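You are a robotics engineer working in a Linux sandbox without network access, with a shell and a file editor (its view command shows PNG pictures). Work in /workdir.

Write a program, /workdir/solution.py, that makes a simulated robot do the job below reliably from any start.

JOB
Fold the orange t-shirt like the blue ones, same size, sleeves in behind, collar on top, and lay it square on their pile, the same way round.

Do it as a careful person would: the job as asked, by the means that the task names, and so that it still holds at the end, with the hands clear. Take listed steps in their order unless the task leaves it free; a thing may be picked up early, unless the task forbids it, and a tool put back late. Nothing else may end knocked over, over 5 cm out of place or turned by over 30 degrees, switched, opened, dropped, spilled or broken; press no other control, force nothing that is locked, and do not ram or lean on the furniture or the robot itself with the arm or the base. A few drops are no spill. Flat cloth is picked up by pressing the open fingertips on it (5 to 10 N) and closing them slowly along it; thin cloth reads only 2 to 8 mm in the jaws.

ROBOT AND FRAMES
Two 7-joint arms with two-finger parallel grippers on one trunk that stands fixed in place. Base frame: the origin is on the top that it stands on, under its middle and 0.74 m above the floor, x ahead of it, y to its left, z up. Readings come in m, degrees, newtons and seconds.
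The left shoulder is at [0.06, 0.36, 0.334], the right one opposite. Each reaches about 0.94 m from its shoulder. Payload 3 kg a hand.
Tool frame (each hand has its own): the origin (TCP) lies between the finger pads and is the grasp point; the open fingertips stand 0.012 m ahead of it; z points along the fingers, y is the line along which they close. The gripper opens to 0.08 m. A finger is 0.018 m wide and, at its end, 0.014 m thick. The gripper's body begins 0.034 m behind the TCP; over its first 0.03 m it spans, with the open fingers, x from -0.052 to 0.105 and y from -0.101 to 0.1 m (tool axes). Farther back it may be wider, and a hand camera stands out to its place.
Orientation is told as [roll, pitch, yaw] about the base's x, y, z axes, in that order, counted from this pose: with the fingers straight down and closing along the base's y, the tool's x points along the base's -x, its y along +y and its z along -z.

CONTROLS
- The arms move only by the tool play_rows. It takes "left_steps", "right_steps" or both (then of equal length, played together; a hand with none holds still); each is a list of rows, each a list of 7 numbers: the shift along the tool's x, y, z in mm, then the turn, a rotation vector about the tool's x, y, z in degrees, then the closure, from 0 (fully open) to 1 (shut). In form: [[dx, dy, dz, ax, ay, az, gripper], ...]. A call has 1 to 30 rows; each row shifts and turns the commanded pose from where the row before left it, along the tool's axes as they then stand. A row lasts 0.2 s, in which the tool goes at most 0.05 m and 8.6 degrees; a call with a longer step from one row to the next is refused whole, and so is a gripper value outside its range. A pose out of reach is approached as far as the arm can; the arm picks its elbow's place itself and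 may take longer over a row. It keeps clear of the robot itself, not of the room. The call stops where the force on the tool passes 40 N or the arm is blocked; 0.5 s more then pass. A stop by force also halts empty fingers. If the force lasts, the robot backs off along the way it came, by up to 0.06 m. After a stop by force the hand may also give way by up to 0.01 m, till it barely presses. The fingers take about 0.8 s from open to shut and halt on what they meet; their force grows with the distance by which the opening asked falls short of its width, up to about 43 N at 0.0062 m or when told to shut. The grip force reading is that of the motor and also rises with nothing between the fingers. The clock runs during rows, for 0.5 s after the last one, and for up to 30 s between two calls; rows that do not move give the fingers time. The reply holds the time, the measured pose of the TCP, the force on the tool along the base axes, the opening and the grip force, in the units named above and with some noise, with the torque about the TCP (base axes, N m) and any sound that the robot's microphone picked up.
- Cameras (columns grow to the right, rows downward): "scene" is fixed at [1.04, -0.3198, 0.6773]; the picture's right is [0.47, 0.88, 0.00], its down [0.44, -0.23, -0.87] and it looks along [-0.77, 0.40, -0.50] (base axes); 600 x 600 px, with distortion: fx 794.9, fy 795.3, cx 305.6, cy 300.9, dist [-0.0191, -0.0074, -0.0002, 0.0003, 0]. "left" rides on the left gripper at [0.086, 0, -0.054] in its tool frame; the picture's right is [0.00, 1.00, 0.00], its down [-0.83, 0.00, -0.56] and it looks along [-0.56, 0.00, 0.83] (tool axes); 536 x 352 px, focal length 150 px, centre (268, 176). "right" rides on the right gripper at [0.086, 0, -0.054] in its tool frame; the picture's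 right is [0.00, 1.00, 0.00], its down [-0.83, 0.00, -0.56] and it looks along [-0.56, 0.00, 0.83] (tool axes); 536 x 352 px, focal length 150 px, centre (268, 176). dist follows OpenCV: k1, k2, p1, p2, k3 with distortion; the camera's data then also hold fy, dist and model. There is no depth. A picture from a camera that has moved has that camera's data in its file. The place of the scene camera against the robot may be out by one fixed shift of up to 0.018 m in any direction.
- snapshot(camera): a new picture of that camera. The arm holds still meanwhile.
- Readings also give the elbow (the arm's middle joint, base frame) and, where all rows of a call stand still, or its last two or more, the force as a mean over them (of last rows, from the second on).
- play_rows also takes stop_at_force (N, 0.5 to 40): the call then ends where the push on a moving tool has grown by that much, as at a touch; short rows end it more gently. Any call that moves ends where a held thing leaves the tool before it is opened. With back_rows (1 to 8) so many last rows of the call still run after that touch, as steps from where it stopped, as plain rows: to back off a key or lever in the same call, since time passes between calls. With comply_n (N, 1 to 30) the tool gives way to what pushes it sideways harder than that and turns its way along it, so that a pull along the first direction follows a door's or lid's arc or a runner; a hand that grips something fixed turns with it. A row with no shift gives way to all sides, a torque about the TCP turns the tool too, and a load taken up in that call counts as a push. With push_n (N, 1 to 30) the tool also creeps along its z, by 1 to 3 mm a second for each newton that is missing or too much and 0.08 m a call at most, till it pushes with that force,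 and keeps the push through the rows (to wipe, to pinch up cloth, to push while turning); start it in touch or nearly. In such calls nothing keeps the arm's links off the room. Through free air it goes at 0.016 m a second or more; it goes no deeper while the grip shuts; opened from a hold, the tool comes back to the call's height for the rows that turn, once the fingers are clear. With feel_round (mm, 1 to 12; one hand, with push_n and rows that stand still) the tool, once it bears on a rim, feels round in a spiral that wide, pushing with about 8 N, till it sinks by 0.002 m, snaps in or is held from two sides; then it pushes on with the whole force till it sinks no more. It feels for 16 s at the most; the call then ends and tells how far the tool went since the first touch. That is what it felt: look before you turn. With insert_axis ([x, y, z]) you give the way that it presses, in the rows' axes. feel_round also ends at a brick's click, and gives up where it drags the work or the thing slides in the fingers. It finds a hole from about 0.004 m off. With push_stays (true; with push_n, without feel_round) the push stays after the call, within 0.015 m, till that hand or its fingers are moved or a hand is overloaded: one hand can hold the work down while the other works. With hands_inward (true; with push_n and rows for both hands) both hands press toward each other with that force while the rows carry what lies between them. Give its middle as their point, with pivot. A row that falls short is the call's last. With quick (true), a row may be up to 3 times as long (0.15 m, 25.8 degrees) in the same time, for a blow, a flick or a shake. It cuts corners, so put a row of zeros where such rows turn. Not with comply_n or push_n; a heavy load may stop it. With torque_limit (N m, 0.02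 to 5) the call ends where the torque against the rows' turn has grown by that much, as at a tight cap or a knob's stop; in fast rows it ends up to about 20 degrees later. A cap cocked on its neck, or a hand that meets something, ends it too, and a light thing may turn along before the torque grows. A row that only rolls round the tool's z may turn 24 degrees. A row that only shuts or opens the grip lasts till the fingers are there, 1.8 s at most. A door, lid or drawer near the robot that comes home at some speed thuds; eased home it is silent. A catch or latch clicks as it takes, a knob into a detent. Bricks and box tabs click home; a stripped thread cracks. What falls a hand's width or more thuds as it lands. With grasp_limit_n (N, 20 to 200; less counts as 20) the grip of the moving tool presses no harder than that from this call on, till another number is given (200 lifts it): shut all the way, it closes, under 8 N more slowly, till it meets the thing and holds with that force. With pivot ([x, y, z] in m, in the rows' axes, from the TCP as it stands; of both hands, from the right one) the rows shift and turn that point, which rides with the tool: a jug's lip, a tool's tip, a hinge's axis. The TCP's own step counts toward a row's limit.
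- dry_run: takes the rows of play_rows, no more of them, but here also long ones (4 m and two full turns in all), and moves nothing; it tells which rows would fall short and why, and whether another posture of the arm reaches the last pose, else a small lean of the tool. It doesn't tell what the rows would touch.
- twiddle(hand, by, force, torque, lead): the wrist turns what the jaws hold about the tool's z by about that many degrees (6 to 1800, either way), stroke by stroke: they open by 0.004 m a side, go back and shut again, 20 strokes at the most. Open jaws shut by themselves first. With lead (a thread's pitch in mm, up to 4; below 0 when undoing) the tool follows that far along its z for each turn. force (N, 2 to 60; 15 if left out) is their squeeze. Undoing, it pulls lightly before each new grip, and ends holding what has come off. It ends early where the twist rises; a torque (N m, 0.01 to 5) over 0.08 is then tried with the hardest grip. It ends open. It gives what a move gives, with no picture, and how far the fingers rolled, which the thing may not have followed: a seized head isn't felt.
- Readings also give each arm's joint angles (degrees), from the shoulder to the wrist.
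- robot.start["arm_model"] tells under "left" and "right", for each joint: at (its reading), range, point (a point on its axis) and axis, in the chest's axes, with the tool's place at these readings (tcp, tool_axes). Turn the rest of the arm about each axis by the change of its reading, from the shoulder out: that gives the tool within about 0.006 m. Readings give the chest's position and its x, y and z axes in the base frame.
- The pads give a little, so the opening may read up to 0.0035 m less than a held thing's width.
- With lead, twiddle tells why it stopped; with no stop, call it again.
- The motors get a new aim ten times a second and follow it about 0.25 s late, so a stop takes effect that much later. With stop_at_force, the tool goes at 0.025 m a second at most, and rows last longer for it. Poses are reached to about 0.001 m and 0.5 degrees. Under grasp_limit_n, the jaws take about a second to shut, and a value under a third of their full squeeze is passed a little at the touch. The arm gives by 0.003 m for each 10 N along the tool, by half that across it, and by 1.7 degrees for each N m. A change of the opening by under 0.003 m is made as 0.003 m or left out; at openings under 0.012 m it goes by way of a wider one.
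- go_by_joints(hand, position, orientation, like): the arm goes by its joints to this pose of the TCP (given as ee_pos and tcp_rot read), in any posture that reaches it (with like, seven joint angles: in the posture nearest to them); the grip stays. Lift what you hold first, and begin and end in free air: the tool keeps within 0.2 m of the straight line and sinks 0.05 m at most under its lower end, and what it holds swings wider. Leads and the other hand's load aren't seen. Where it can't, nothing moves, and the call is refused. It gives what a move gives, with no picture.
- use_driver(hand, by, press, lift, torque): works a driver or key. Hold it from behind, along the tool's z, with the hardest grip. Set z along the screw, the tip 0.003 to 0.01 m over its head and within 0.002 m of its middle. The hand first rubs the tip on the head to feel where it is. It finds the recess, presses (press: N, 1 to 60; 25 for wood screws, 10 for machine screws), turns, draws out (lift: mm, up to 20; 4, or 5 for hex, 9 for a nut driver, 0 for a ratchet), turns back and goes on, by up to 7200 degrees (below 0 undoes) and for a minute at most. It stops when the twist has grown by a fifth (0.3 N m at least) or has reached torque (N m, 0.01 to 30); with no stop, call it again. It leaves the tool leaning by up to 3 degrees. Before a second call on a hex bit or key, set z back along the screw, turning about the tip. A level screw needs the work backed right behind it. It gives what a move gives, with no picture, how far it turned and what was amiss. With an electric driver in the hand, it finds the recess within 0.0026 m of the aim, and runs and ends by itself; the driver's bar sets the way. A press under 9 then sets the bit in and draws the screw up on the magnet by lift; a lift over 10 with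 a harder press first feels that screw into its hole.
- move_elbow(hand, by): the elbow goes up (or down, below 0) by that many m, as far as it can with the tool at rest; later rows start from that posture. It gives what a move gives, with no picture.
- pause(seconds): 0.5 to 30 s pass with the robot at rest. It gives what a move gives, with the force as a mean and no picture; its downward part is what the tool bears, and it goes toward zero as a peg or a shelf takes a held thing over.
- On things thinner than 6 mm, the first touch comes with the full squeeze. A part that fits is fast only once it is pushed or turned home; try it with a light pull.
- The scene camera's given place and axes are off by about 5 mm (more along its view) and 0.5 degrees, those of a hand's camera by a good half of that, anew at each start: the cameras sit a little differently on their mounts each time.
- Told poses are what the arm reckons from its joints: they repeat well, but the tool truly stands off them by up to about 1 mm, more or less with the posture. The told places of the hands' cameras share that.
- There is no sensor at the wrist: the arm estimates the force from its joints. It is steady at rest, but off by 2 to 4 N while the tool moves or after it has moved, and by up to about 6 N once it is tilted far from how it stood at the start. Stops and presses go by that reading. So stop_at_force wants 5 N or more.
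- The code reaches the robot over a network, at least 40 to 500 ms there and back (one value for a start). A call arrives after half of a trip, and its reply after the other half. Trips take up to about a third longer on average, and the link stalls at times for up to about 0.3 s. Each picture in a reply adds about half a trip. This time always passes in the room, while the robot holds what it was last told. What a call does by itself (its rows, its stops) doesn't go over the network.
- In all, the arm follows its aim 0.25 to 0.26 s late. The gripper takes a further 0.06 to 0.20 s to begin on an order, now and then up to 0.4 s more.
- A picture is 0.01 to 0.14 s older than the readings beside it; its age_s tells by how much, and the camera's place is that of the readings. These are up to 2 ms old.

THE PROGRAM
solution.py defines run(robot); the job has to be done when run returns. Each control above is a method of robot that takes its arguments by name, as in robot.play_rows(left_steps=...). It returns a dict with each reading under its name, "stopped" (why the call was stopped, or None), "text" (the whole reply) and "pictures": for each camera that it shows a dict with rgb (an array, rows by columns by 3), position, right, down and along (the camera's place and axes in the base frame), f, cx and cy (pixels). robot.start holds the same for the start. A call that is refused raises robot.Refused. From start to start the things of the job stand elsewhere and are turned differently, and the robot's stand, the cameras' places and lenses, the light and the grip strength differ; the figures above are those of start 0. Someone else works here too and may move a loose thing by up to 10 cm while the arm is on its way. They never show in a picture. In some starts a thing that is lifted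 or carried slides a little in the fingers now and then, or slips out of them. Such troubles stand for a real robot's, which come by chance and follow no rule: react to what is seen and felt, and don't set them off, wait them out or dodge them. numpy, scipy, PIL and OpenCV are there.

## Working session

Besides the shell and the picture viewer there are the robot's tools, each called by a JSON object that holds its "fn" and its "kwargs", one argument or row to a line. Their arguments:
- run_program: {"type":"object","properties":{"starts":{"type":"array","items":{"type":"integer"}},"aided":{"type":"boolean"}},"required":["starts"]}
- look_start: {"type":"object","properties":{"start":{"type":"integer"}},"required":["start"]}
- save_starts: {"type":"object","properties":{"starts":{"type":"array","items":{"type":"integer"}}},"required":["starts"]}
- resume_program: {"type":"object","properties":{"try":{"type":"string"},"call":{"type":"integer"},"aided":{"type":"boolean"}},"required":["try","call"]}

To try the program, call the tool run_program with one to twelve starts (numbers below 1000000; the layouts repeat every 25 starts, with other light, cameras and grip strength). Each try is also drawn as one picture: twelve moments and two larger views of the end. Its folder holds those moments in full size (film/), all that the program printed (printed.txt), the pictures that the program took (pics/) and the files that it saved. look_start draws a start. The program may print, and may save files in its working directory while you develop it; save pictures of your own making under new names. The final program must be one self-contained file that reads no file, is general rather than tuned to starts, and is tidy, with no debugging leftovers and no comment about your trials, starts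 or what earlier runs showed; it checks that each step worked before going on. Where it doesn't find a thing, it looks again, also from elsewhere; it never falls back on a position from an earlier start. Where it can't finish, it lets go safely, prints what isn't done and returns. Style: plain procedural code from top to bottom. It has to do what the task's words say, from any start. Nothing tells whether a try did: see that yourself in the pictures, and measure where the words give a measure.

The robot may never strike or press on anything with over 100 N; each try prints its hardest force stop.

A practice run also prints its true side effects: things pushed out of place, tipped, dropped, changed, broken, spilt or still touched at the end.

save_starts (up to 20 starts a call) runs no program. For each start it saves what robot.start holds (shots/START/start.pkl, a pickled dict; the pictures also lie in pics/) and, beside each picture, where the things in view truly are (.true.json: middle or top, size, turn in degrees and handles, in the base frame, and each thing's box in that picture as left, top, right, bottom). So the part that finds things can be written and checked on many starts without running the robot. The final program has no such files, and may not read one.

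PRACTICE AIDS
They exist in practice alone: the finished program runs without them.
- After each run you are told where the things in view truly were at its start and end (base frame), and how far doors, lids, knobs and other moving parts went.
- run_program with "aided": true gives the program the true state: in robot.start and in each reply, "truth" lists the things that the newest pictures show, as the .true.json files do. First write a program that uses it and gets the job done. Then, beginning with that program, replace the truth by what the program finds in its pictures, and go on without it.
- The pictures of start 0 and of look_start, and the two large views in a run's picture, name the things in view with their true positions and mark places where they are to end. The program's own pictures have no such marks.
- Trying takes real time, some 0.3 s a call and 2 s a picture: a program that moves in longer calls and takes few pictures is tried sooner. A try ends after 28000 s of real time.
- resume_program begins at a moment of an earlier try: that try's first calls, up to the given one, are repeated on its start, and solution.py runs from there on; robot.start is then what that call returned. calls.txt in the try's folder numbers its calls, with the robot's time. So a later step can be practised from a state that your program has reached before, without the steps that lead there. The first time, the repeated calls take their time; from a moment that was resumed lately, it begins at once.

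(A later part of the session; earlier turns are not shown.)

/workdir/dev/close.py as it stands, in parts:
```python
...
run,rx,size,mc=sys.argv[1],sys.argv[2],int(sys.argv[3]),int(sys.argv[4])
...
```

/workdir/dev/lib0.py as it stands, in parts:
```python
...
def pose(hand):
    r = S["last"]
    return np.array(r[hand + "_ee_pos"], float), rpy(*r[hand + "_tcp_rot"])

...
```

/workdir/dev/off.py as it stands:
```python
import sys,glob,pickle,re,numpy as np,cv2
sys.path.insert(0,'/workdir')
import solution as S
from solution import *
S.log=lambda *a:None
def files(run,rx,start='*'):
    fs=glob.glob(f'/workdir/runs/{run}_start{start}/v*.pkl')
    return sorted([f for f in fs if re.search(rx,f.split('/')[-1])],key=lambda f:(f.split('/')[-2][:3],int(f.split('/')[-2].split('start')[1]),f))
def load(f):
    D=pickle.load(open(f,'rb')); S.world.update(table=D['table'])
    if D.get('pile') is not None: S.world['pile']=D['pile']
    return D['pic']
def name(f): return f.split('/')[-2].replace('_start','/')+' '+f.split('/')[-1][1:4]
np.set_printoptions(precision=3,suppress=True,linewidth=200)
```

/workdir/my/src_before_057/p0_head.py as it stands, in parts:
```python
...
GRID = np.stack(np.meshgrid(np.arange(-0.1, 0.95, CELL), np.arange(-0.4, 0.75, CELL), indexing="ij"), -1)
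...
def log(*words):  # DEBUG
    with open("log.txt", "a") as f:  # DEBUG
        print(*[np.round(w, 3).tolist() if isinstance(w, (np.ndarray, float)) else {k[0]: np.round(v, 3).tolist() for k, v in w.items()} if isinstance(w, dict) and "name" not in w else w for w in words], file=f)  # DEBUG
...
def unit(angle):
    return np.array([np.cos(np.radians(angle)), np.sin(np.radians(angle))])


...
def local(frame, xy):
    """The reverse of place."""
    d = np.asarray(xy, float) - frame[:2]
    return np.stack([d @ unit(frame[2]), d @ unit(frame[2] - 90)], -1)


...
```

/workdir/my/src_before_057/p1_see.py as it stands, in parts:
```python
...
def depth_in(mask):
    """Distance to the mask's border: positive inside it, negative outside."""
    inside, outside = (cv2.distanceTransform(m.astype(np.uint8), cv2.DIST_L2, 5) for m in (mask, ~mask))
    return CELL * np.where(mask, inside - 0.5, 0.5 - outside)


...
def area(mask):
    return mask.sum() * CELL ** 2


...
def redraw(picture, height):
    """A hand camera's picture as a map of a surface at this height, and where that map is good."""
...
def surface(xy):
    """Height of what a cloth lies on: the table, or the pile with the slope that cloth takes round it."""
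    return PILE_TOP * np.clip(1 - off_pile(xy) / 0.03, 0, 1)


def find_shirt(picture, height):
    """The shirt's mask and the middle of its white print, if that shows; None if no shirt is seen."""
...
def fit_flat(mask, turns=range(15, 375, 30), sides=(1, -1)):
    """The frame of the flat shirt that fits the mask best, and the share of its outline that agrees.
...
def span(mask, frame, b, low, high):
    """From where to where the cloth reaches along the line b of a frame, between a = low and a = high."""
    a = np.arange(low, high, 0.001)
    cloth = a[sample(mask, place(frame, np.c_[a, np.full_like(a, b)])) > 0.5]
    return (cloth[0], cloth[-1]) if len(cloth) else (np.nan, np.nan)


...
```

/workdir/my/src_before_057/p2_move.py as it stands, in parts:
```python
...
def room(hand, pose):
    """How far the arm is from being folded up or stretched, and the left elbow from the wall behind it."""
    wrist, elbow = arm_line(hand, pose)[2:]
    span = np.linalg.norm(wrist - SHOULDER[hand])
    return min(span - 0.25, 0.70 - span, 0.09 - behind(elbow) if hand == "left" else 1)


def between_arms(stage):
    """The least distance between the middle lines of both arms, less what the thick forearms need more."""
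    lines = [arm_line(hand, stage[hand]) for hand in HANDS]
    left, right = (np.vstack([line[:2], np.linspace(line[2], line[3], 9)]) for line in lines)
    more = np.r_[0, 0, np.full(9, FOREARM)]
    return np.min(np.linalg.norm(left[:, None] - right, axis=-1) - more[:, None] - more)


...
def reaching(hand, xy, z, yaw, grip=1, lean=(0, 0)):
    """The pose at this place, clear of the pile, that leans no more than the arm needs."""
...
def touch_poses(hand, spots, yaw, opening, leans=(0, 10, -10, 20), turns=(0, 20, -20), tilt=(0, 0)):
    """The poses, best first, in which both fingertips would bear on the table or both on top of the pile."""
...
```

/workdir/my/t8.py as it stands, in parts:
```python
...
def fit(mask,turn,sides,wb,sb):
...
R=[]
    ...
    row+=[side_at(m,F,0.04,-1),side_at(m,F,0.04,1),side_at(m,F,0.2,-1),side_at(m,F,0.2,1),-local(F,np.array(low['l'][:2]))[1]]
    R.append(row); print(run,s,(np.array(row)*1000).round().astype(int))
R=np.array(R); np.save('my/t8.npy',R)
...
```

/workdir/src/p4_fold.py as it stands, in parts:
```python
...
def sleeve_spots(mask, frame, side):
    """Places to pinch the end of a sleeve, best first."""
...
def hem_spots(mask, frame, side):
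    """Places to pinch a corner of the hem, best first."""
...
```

View /workdir/my/a.png

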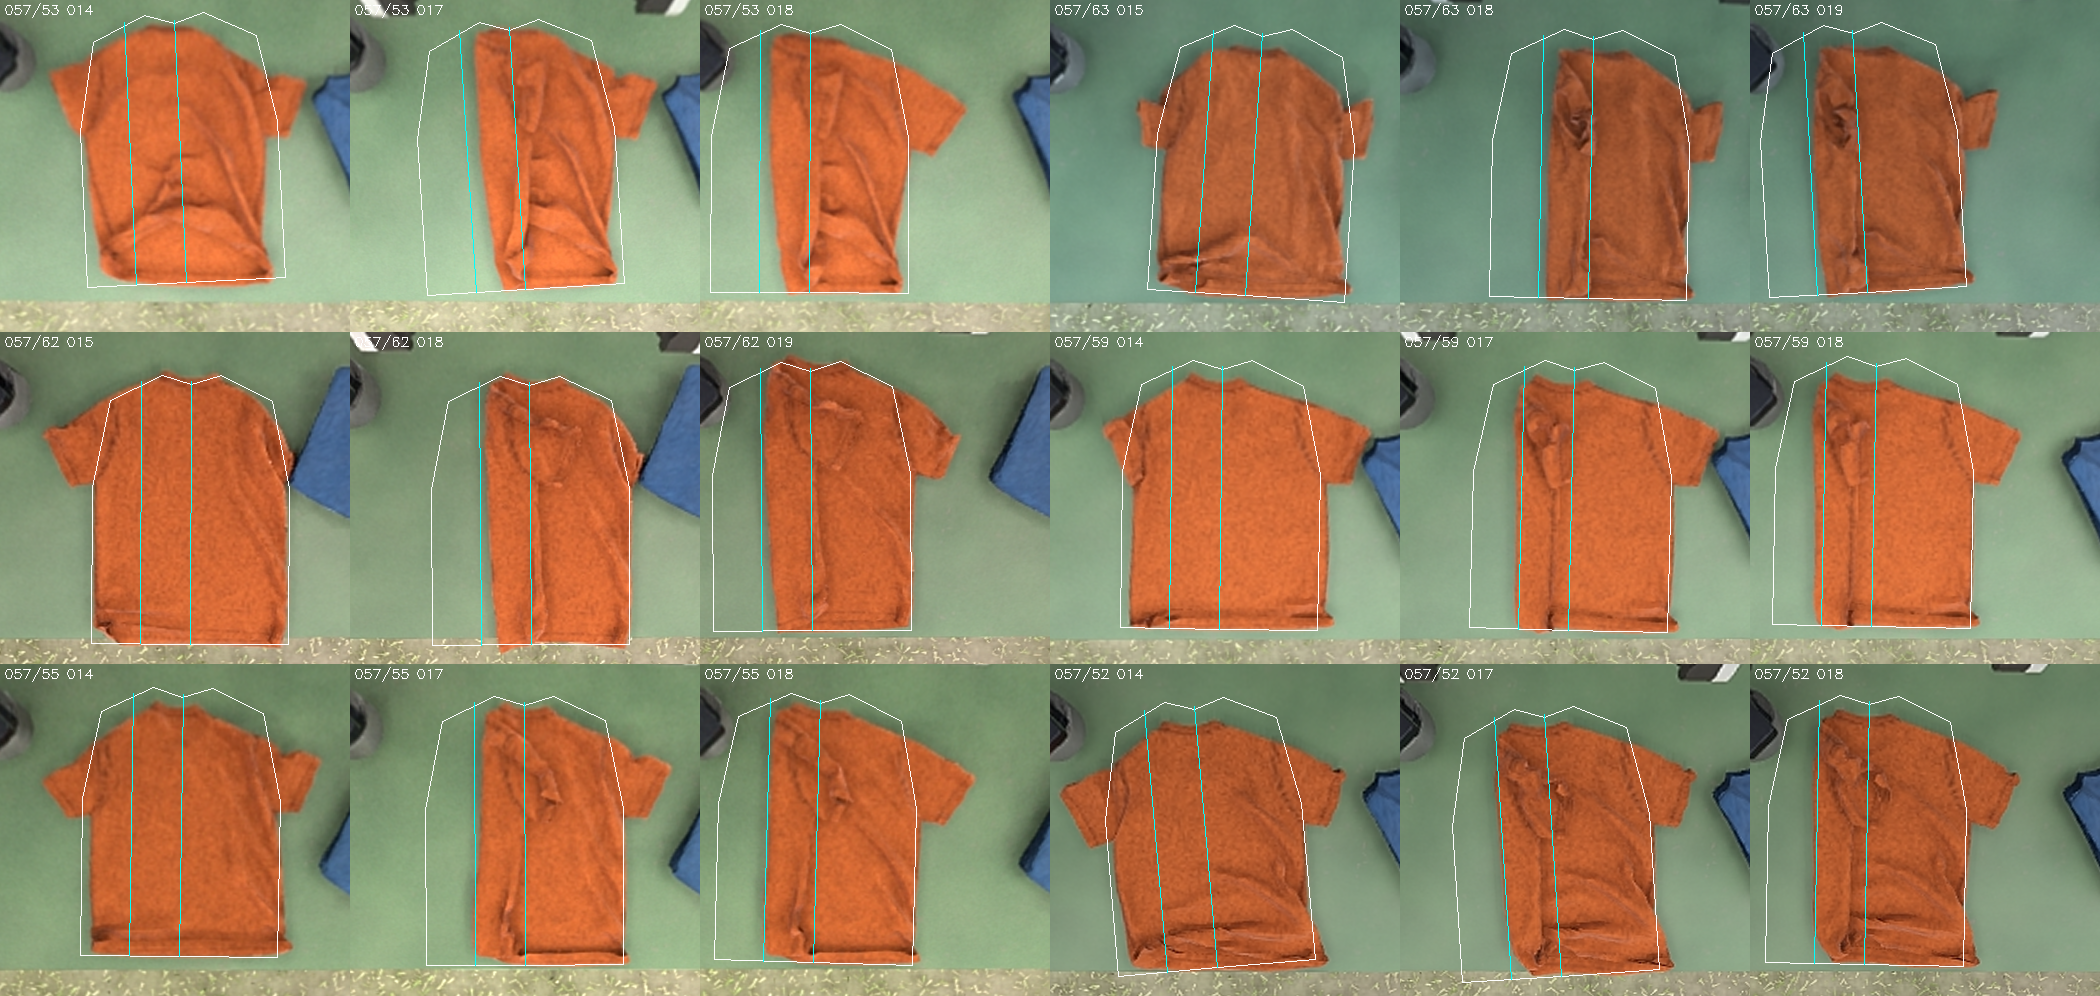

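```bash
cd /workdir; sed -i "s/a,b=re.findall(r'\\\\{.\*?\\\\}',sl); lines=ast.literal_eval(a); low=ast.literal_eval(b)/low=ast.literal_eval(re.findall(r'\\\\{.*?\\\\}',sl)[-1])/" my/t8.py; python3 - <<'E'
p='/workdir/my/t8.py'; s=open(p).read()
s=s.replace("    R.append(row);","""    x=fit(m,135,(-1,1),0.03,0.97); ab=local(x[:3],GRID)
    rgb,_=redraw(load(files(run,'spread',s)[-1]),0.004); sh=np.log(rgb.sum(-1)+1); ln=np.abs(cv2.GaussianBlur(sh,(0,0),1.5)-cv2.GaussianBlur(sh,(0,0),5))
    body=(depth_in(m)>0.016)&(ab[...,0]>0.04)&(ab[...,0]<0.25)&(np.abs(ab[...,1])<0.13)
    row+=[area(m),np.ptp(span(m,x[:3],0,-0.1,0.5)),ln[body].mean(),float([l for l in L if l.startswith('lane')][-1].split()[-1])]
    R.append(row);""")
open(p,'w').write(s)
E
python3 my/t8.py
```

```text
050 25 [ 91  77 101 101   8   5  -2 -10 145 165 151 119 212 120 412  20 273]
050 26 [ 57 102 101  85  11   9 -13 -10 142 111 136 129 149 109 416  13 248]
050 29 [ 79  72 102 102  -5  -3 -10 -15 156 147 160 119 201 122 412  16 208]
050 32 [ 59  64 100  83  11   8  -7  -7 139 118 147 138 141 114 425  30 208]
050 33 [ 79  94 100 100  -3  -4 134  65 155 142 153 104 200 103 291  19 255]
050 36 [ 95  97 103 103  -2  -1  -5 -16 150 144 156 128 220 121 399  17 254]
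050 40 [ 75  78  94 102   7   5   4   0 140 153 148 152 217 129 406  20 279]
050 42 [ 76  85 100 100   7   4   9   7 146 165 149 165 220 145 428  12 274]
050 46 [ 87  79 101 100  -4  -4  -7 -14 156 151 156 131 217 124 406  14 285]
050 47 [101  90 101 101   6   3  -1 -13 140 154 149 134 214 119 408  13 232]
056 25 [102  93  98 104  12   8   5 -10 139 157 144 124 209 118 421  25 240]
056 29 [ 87  87  97 102  10   7  10   3 142 164 146 159 211 132 410  12 267]
056 32 [ 78  79  96 101  12   9  11  -4 140 162 138 149 182 120 417  13 285]
056 33 [106 109  96 101  12   8  13  11 138 171 145 152 170 126 401  14 283]
056 36 [100  97  99 103  11   9   8  -7 142 164 147 139 212 124 412  15 284]
056 40 [ 62  68  97  76   6   4  -2  -5 145 153 150 137 178 115 395  22 265]
056 43 [ 74  97  95 100   3   2  -3  -4 149 145 151 145 173 127 410  19 299]
056 46 [ 92  82  96 101   9   6   4  -1 140 160 148 147 179 125 407  13 281]
056 47 [ 79  92  97 102   2   3  -4 -16 150 150 153 132 203 119 415  16 267]
057 52 [ 76  88  81  98  11   8   4  12 138 166 148 157 205 127 393  30 251]
057 53 [ 45  64  81  98  11   9  -7  -6 137 128 148 135 180 118 414  32 224]
057 55 [ 80  78  80  97  11   8  12   4 141 167 144 155 201 125 400  16 274]
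057 56 [ 73  83  81  98  11   9   8   5 142 162 140 150 180 121 405  10 264]
057 59 [ 93  97  81  98  11   9  14  13 144 168 140 170 168 127 398  11 266]
057 60 [ 83  97  82  98  10   7  11   6 139 163 148 162 202 136 427  16 275]
057 62 [ 59  75  80  97   1   1   0  -3 153 154 154 153 214 131 424  14 249]
057 63 [ 68  69  83  99  11   9   3  -7 140 149 142 140 170 112 392  29 245]
057 64 [ 73  83  82  99   6   5   8   3 142 167 148 156 207 136 430  13 286]
057 66 [ 81  79  82  99  11   8   8   0 140 164 147 144 209 125 409  19 260]
057 69 [ 69  86  81  98   4   3   3   5 144 153 152 155 210 134 415  14 271]
057 70 [ 75  84  79  97  12   8  13   9 140 166 146 163 215 134 408  13 275]
base -0.01262793698898663 0.013808949865466668 fixed -0.01985638812199676 0.013573074456953023 full -0.019766259079419927 0.02661737074112867 half 0.01344905528011068
[ 1.    -0.284  0.6    0.231  0.191  0.105  0.139 -0.239  0.79  -0.122  0.344  0.37   0.359 -0.008 -0.345  0.378]
base -0.013500631756300487 0.010737452210015803 fixed -0.018683610698034963 0.01114561287127523 full -0.013329458832396814 0.015894133938512824 half 0.010756960094939138
[ 1.     0.174 -0.217  0.118  0.084  0.159  0.236 -0.054 -0.061 -0.28   0.082 -0.247 -0.051 -0.135 -0.335  0.269]
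```

```bash
cd /workdir; for d in runs/057_start*; do echo -n "${d##*start} "; grep -hE "^(edges|side 1|more right|sleeve 1|box)" $d/log.txt | sed -E 's/^side 1 \{.r.: ([0-9.]+)\}.*/L\1/; s/^more right ([-0-9.]+).*/m\1/; s/^sleeve 1 ([0-9.]+) \[([0-9.]+).*/tip\1@\2/; s/^box \[[^]]*\] ([0-9.]+) ([0-9.]+).*/B\1x\2/; s/0\.//g' | tr '\n' ' '; echo; done; H=0.25 FLOW=1 python3 dev/close.py 057 "_strip" 380 5
```

```text
52 m002 L065 m-029 tip216@252 L08 m016 edges [[069, 075, 079, 083, 075], [066, 079, 091, 084, 073]] B391x16 B388x162 B196x17 B199x171 
53 m-014 
55 m001 L061 m-007 tip226@25 L087 m-007 edges [[07, 071, 07, 071, 068], [077, 092, 1, 099, 086]] B399x165 B397x165 B2x174 B201x174 
56 m-01 L07 m005 tip224@257 L083 m-008 edges [[061, 068, 077, 081, 074], [095, 097, 094, 094, 082]] B404x168 B402x172 B205x174 B206x176 
59 m-001 L06 m-012 tip205@256 L07 m003 edges [[077, 083, 087, 095, 092], [073, 082, 09, 084, 071]] B389x17 B385x172 B197x174 B195x177 
60 m002 L061 m-005 tip206@269 L071 m-002 edges [[074, 081, 087, 093, 097], [07, 072, 081, 076, 071]] B42x162 B418x164 B202x17 B203x171 
62 m-011 L079 m001 tip23@284 L089 m-011 edges [[046, 058, 066, 072, 07], [091, 095, 091, 091, 081]] B427x154 B425x156 B207x159 B208x16 
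63 m-002 
64 m-005 L069 m-004 tip237@276 L085 m-001 edges [[058, 067, 072, 077, 069], [08, 082, 091, 097, 089]] B427x158 B424x16 B208x173 B209x174 
66 m-001 L064 m-005 tip217@248 L088 m007 edges [[07, 073, 074, 076, 069], [072, 087, 1, 101, 086]] B4x168 B398x17 B192x181 B191x182 
69 m-0 L073 m-01 tip233@278 L083 m004 edges [[059, 069, 075, 08, 076], [084, 1, 102, 102, 091]] B411x173 B409x173 B205x176 B207x178 
70 m-006 L063 m-0 tip221@283 L07 m-009 edges [[068, 078, 083, 086, 087], [074, 08, 076, 076, 068]] B422x158 B42x16 B206x16 B208x162 
```

View /workdir/my/a.png

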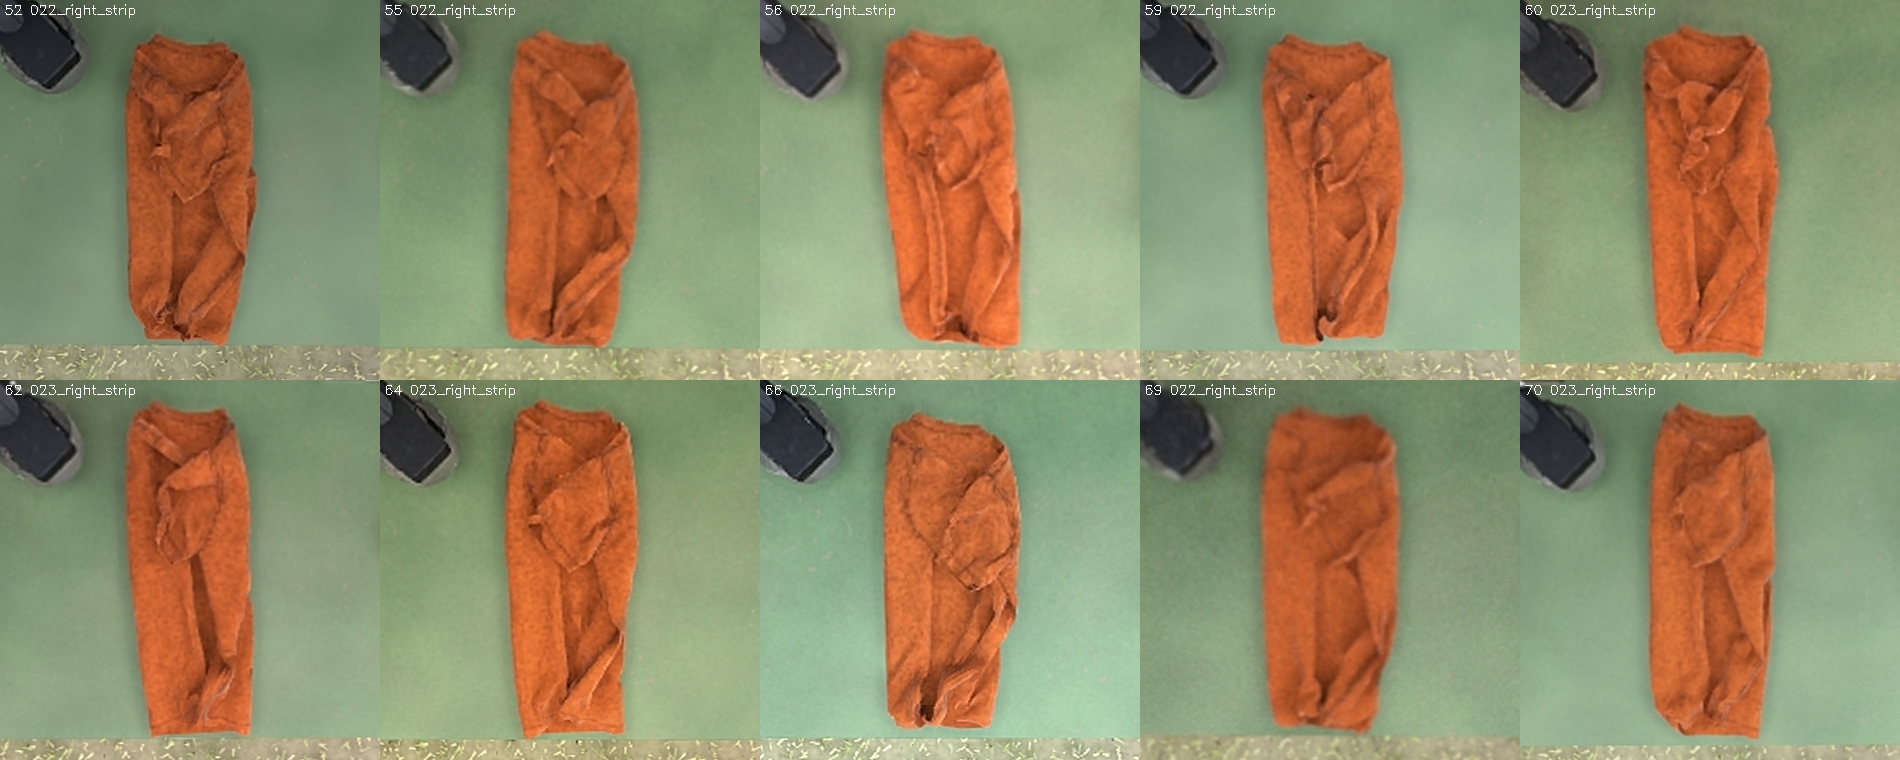

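```bash
cd /workdir; ls runs/057_start56/ runs/057_start56/film | tr '\n' ' ' | cut -c1-1500
```

```text
runs/057_start56/: calls.txt film film.png log.txt pics printed.txt solution.py v001_left_.pkl v002_right_.pkl v003_left_.pkl v004_right_spread.pkl v005_left_raw_hover.pkl v006_right_raw_hover.pkl v007_scene_hang.pkl v008_scene_start.pkl v009_right_spread.pkl v010_left_raw_hover.pkl v011_right_raw_hover.pkl v012_scene_hang.pkl v013_scene_start.pkl v014_right_spread.pkl v015_left_raw_fold.pkl v016_right_raw_fold.pkl v017_right_first.pkl v018_right_near.pkl v019_right_raw_fold.pkl v020_right_corner.pkl v021_right_raw_fold.pkl v022_right_strip.pkl v023_right_out.pkl v024_left_up.pkl v025_right_up.pkl v026_left_loop.pkl v027_right_loop.pkl v028_right_packet.pkl v029_right_turned.pkl v030_left_pile.pkl v031_left_end.pkl  runs/057_start56/film: 00_0s.png 01_31s.png 02_55s.png 03_74s.png 04_100s.png 05_122s.png 06_147s.png 07_187s.png 08_239s.png 09_303s.png 10_374s.png 11_446s.png 
```

View /workdir/runs/057_start56/film.png

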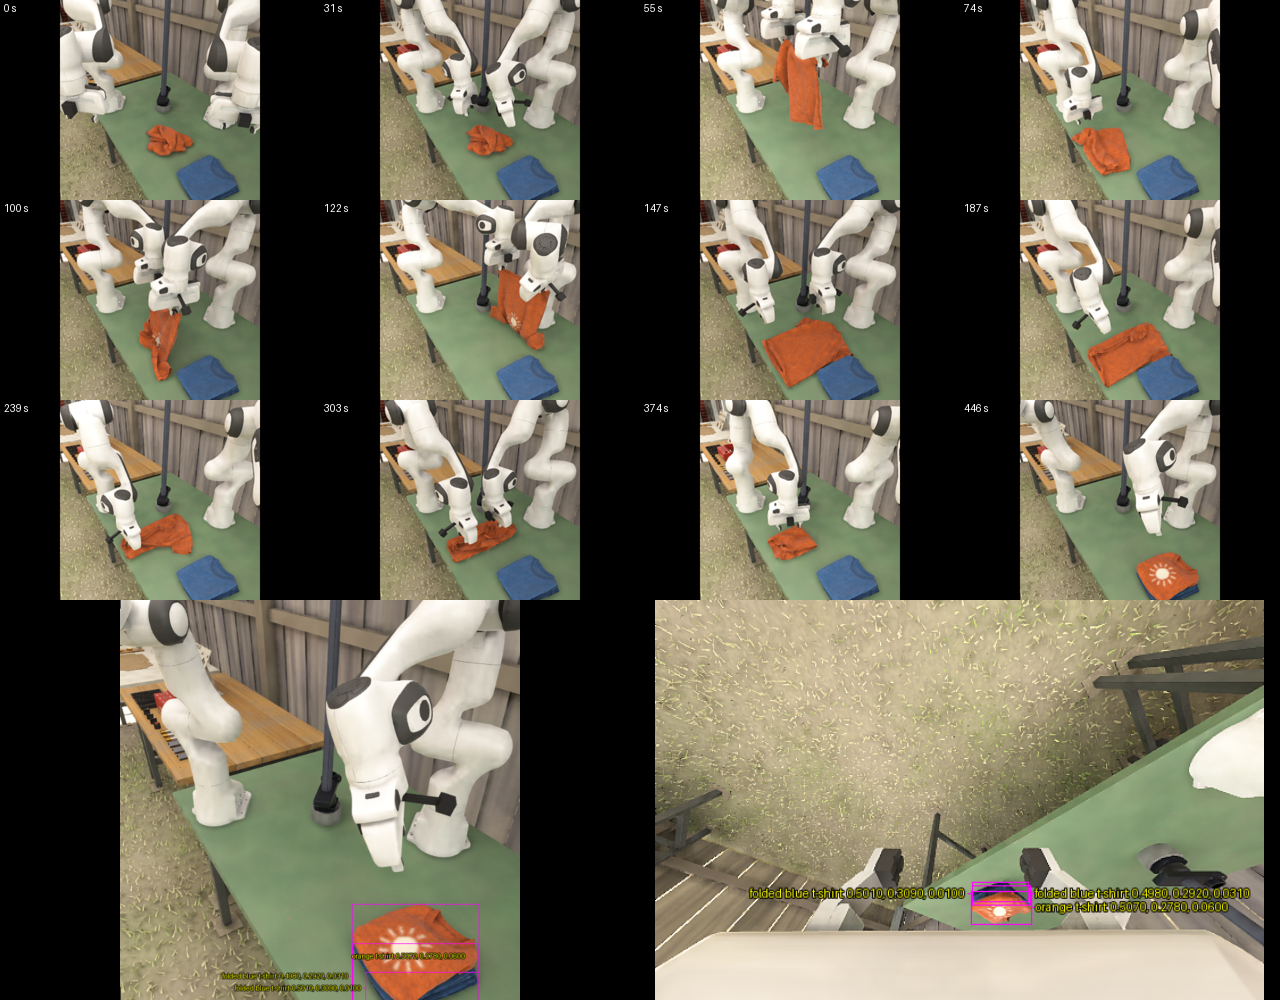

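```bash
cd /workdir; grep -h "^reach" runs/057_start*/log.txt | tr '\n' ' '; echo; sed -n '/STEP lay_on_pile/,$p' runs/057_start66/log.txt | cut -c1-330 | tail -12; H=0.15 python3 dev/close.py 057 "_packet|_turned|_end" 300 6 52 66 55 56 59 69; python3 - <<'E'
import sys; sys.path.insert(0,'/workdir/dev')
import subprocess,os
os.environ.update(H='0.15',FLOW='1'); subprocess.run('python3 dev/close.py 057 _packet|_turned|_end 300 6 52 66 55 56 59 69'.split())
E
```

```text
reach 0.13 reach 0.13 reach 0.13 reach 0.13 reach 0.13 reach 0.13 reach 0.13 reach 0.13 reach 0.13 reach 0.13 
move t 328.1 ('l', [0.4212, 0.1433, 0.317], [-121.0, 8.0, -1.0], [1.8, -0.6, -0.4], 0.0059) ('r', [0.34, 0.0068, 0.3202], [59.0, 3.0, -9.0], [0.1, -0.6, -0.5], 0.0073) elb 0.29/0.31 j [-4, -20, 32, -102] [18, -19, 31, -24] ap 0.185 []
move t 331.4 ('l', [0.6303, 0.3617, 0.318], [-99.0, 30.0, -2.0], [2.0, 0.2, -1.1], 0.0059) ('r', [0.6048, 0.2057, 0.3195], [81.0, 15.0, -25.0], [-0.6, -0.3, -2.9], 0.0073) elb 0.12/0.09 j [-17, 26, 22, -93] [23, 49, 30, -40] ap 0.213 []
dry every row is in reach
reach 0.13
move t 335.4 ('l', [0.6774, 0.3554, 0.0803], [-99.0, 30.0, -2.0], [0.5, -0.5, -0.5], 0.0059) ('r', [0.6506, 0.1978, 0.072], [81.0, 10.0, -29.0], [-0.8, -0.2, -0.8], 0.0073) elb 0.04/0.00 j [-11, 51, 16, -91] [24, 70, 28, -52] ap 0.228 []
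move t 336.6 ('l', [0.677, 0.3557, 0.0802], [-99.0, 30.0, -2.0], [-0.1, -0.4, -1.1], 0.0399) ('r', [0.6507, 0.1976, 0.0719], [81.0, 10.0, -29.0], [0.5, 0.1, -2.3], 0.0403) elb 0.04/0.00 j [-11, 51, 16, -91] [24, 70, 28, -52] ap 0.228 []
move t 338.3 ('l', [0.6773, 0.3554, 0.1184], [-99.0, 30.0, -2.0], [2.3, -0.1, -2.2], 0.0399) ('r', [0.6516, 0.1983, 0.1194], [81.0, 10.0, -29.0], [0.3, -0.2, -1.4], 0.0403) elb 0.05/0.01 j [-12, 47, 17, -91] [23, 65, 28, -50] ap 0.225 []
move t 341.9 ('r', [0.6852, -0.4031, 0.3297], [90.0, 0.0, 0.0], [-0.6, -0.3, -0.7], 0.0799) elb 0.05/0.01 j [-12, 47, 17, -91] [-19, 14, 17, -91] ap 0.700 []
move t 343.7 ('l', [0.5773, 0.2296, 0.3177], [-90.0, 0.0, -20.0], [0.8, -1.0, -0.2], 0.0795) elb 0.18/0.18 j [-2, 2, 22, -60] [-19, 14, 17, -91] ap 0.532 []
photo 32 left end
END proud [-0.006, 0.02, 0.01, 0.001] box [-0.01, 0.013] 4.111 0.208 0.195 out 0.015 print [-0.047, 0.003]
RESULT it does not lie neatly on the pile 343.7
```

View /workdir/my/a.png

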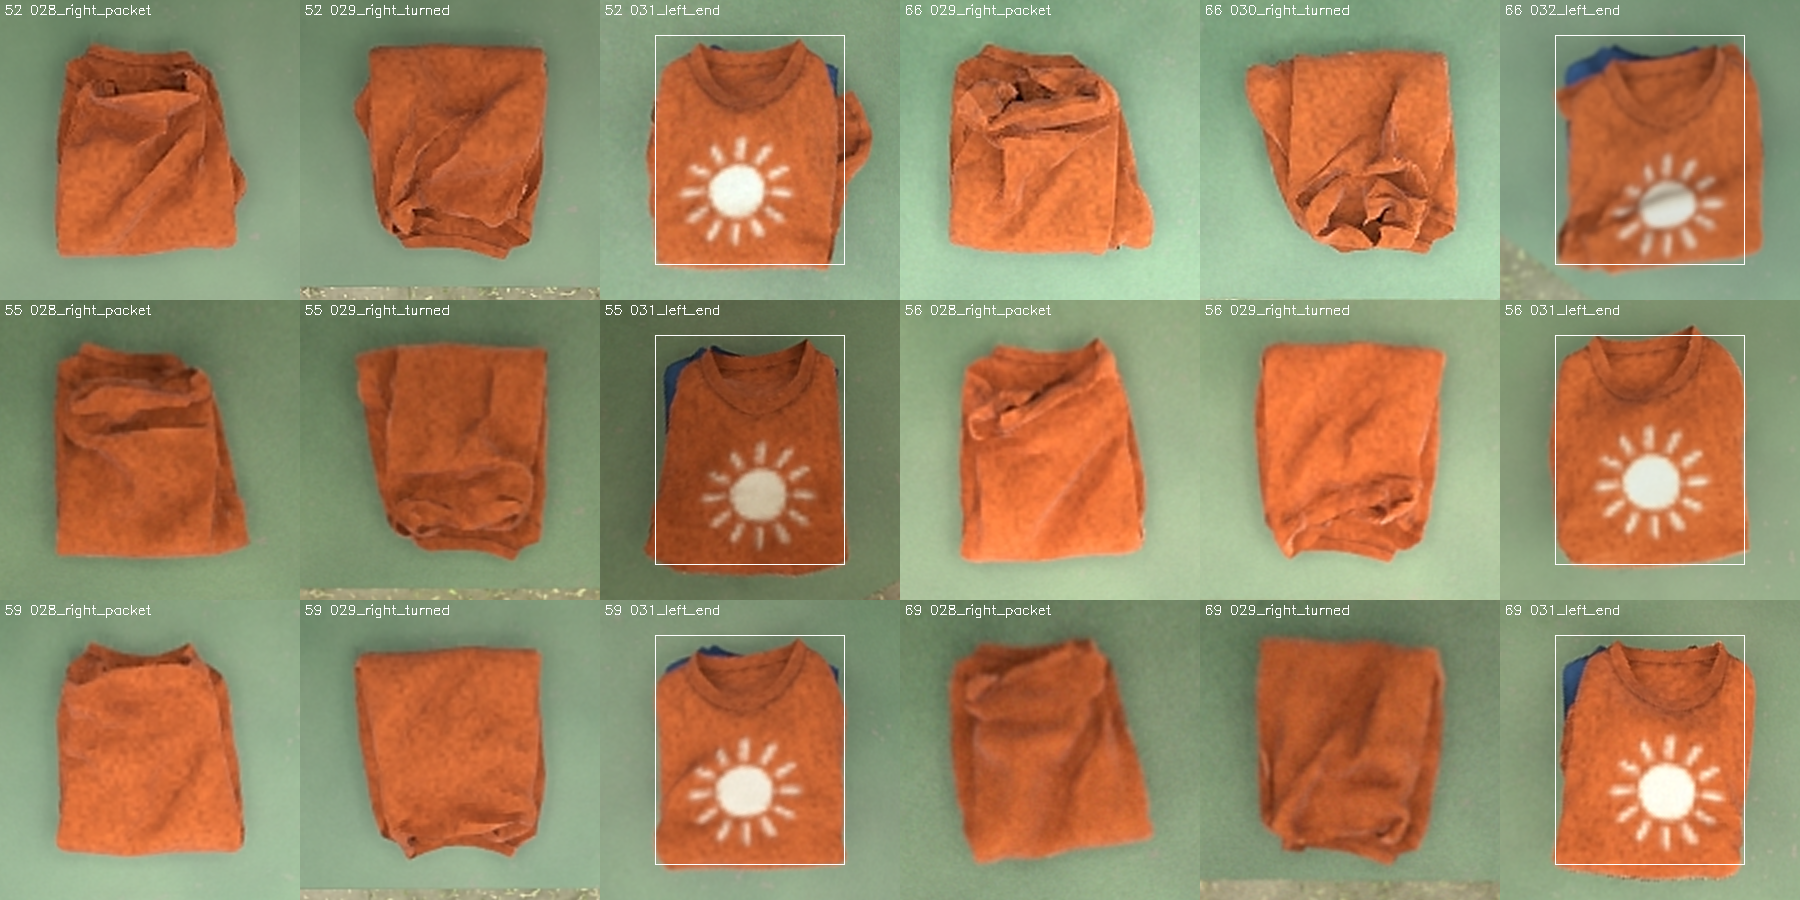

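```bash
cd /workdir; cat > my/t9.py <<'E'
import sys; sys.path.insert(0,'/workdir/dev')
from off import *
for run in ('056','057'):
  for d in sorted(glob.glob(f'runs/{run}_start*')):
    s=d.split('start')[-1]; fs=files(run,'near',s)
    if not fs: continue
    m=find_shirt(load(fs[-1]),surface(GRID)+0.004)['mask']; fr,_=fit_flat(m,[135],(1,))
    yaws={"left": fr[2] - 180, "right": fr[2]}; spots={'left':sleeve_spots(m,fr,1),'right':hem_spots(m,fr,1)}
    o={h:touch_poses(h,spots[h],yaws[h],0.04,turns=(0, 20, -20, -45, -70, -90)) for h in spots}
    if not o['left'] or not o['right']: print(run,s,'none',len(o['left']),len(o['right'])); continue
    low={h:o[h][0] for h in o}; inward=-unit(fr[2]-90); lines={'left':0.087,'right':0.072}
    radius = {hand: max(0.02, local(fr, pose[:2])[1] - lines[hand] - 0.012) for hand, pose in low.items()}
    path=[{hand: reaching(hand, pose[:2] + radius[hand] * (1 - np.cos(np.pi * share)) * inward,pose[2] + share * (0.045 - pose[2]) + 0.7 * radius[hand] * np.sin(np.pi * share),pose[3] + share * (yaws[hand] - pose[3])) for hand, pose in low.items()} for share in np.linspace(0.1, 1, 10)]
    p=low['left']
    print(run,s,'ab',local(fr,p[:2]),'uv',np.array([p[:2]@unit(45),p[:2]@unit(135)]),p[2:6].round(2),'room %.3f ap %.3f'%(min(room('left',q['left']) for q in path),min(between_arms(q) for q in [low]+path)),'leans',[int(np.linalg.norm(q['left'][4:6])) for q in path])
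E
python3 my/t9.py
```

```text
056 25 ab [0.246 0.18 ] uv [ 0.345 -0.128] [   0.01 -115.93    0.      0.  ] room 0.006 ap 0.206 leans [0, 0, 0, 0, 0, 0, 0, 0, 0, 0]
056 29 ab [0.27 0.22] uv [ 0.404 -0.102] [  0.01 -44.64   0.     0.  ] room 0.000 ap 0.209 leans [0, 1, 5, 8, 7, 6, 4, 2, 0, 0]
056 32 ab [0.287 0.194] uv [ 0.375 -0.082] [  0.01 -44.71   7.11  -7.04] room 0.000 ap 0.208 leans [6, 10, 12, 11, 11, 12, 10, 8, 6, 4]
056 33 ab [0.28  0.212] uv [ 0.388 -0.1  ] [  0.06 -47.35   6.78  -7.35] room 0.000 ap 0.218 leans [4, 6, 8, 8, 7, 8, 6, 4, 1, 0]
056 36 ab [0.296 0.183] uv [ 0.346 -0.079] [  0.02 -89.67   0.11 -20.  ] room 0.000 ap 0.206 leans [10, 12, 12, 12, 12, 12, 9, 8, 6, 3]
056 40 ab [0.286 0.217] uv [ 0.396 -0.084] [  0.01 -46.47   6.89  -7.25] room 0.001 ap 0.210 leans [6, 7, 12, 12, 12, 12, 10, 8, 4, 2]
056 43 ab [0.276 0.188] uv [ 0.354 -0.11 ] [   0.01 -138.49    0.      0.  ] room 0.002 ap 0.223 leans [0, 2, 4, 6, 6, 6, 3, 2, 0, 0]
056 46 ab [0.266 0.159] uv [ 0.325 -0.114] [   0.01 -114.09    0.      0.  ] room 0.002 ap 0.222 leans [0, 0, 2, 2, 2, 2, 0, 0, 0, 0]
056 47 none 0 59
057 52 ab [0.281 0.222] uv [ 0.41  -0.102] [  0.01 -46.05   0.     0.  ] room 0.001 ap 0.217 leans [0, 2, 6, 8, 8, 7, 6, 2, 0, 0]
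057 53 ab [0.283 0.212] uv [ 0.388 -0.086] [  0.01 -45.26   7.04  -7.1 ] room 0.000 ap 0.209 leans [6, 8, 10, 11, 12, 10, 8, 5, 1, 0]
057 55 ab [0.289 0.229] uv [ 0.417 -0.094] [  0.01 -46.52   0.     0.  ] room 0.001 ap 0.214 leans [0, 4, 8, 10, 10, 10, 8, 6, 2, 0]
057 56 ab [0.292 0.221] uv [ 0.401 -0.067] [  0.02 -88.24   0.61 -19.99] room 0.001 ap 0.202 leans [10, 12, 13, 16, 16, 14, 12, 7, 6, 2]
057 59 ab [0.276 0.212] uv [ 0.411 -0.098] [  0.01 -46.08   0.     0.  ] room 0.001 ap 0.205 leans [0, 4, 5, 7, 10, 8, 7, 6, 4, 0]
057 60 ab [0.302 0.222] uv [ 0.414 -0.071] [  0.01 -46.24   6.92  -7.22] room 0.001 ap 0.207 leans [8, 10, 14, 15, 16, 16, 14, 12, 8, 6]
057 62 ab [0.272 0.216] uv [ 0.393 -0.104] [  0.01 -44.66   0.     0.  ] room 0.000 ap 0.209 leans [0, 1, 6, 5, 6, 6, 4, 0, 0, 0]
057 63 ab [0.269 0.203] uv [ 0.375 -0.087] [  0.01 -41.75   7.46  -6.66] room 0.001 ap 0.199 leans [6, 7, 10, 10, 10, 8, 6, 1, 0, 0]
057 64 ab [0.304 0.22 ] uv [ 0.409 -0.07 ] [  0.01 -45.51   7.01  -7.13] room 0.001 ap 0.208 leans [8, 12, 14, 15, 16, 16, 14, 10, 8, 6]
057 66 ab [0.27  0.234] uv [ 0.417 -0.094] [  0.01 -45.16   0.     0.  ] room 0.001 ap 0.205 leans [0, 4, 8, 10, 10, 8, 6, 2, 0, 0]
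057 69 ab [0.295 0.224] uv [ 0.412 -0.094] [  0.01 -47.53   0.     0.  ] room 0.000 ap 0.224 leans [0, 4, 7, 10, 10, 10, 8, 6, 4, 0]
057 70 ab [0.29  0.213] uv [ 0.414 -0.095] [  0.01 -48.36   0.     0.  ] room 0.001 ap 0.213 leans [0, 4, 8, 10, 12, 12, 10, 8, 6, 3]
```

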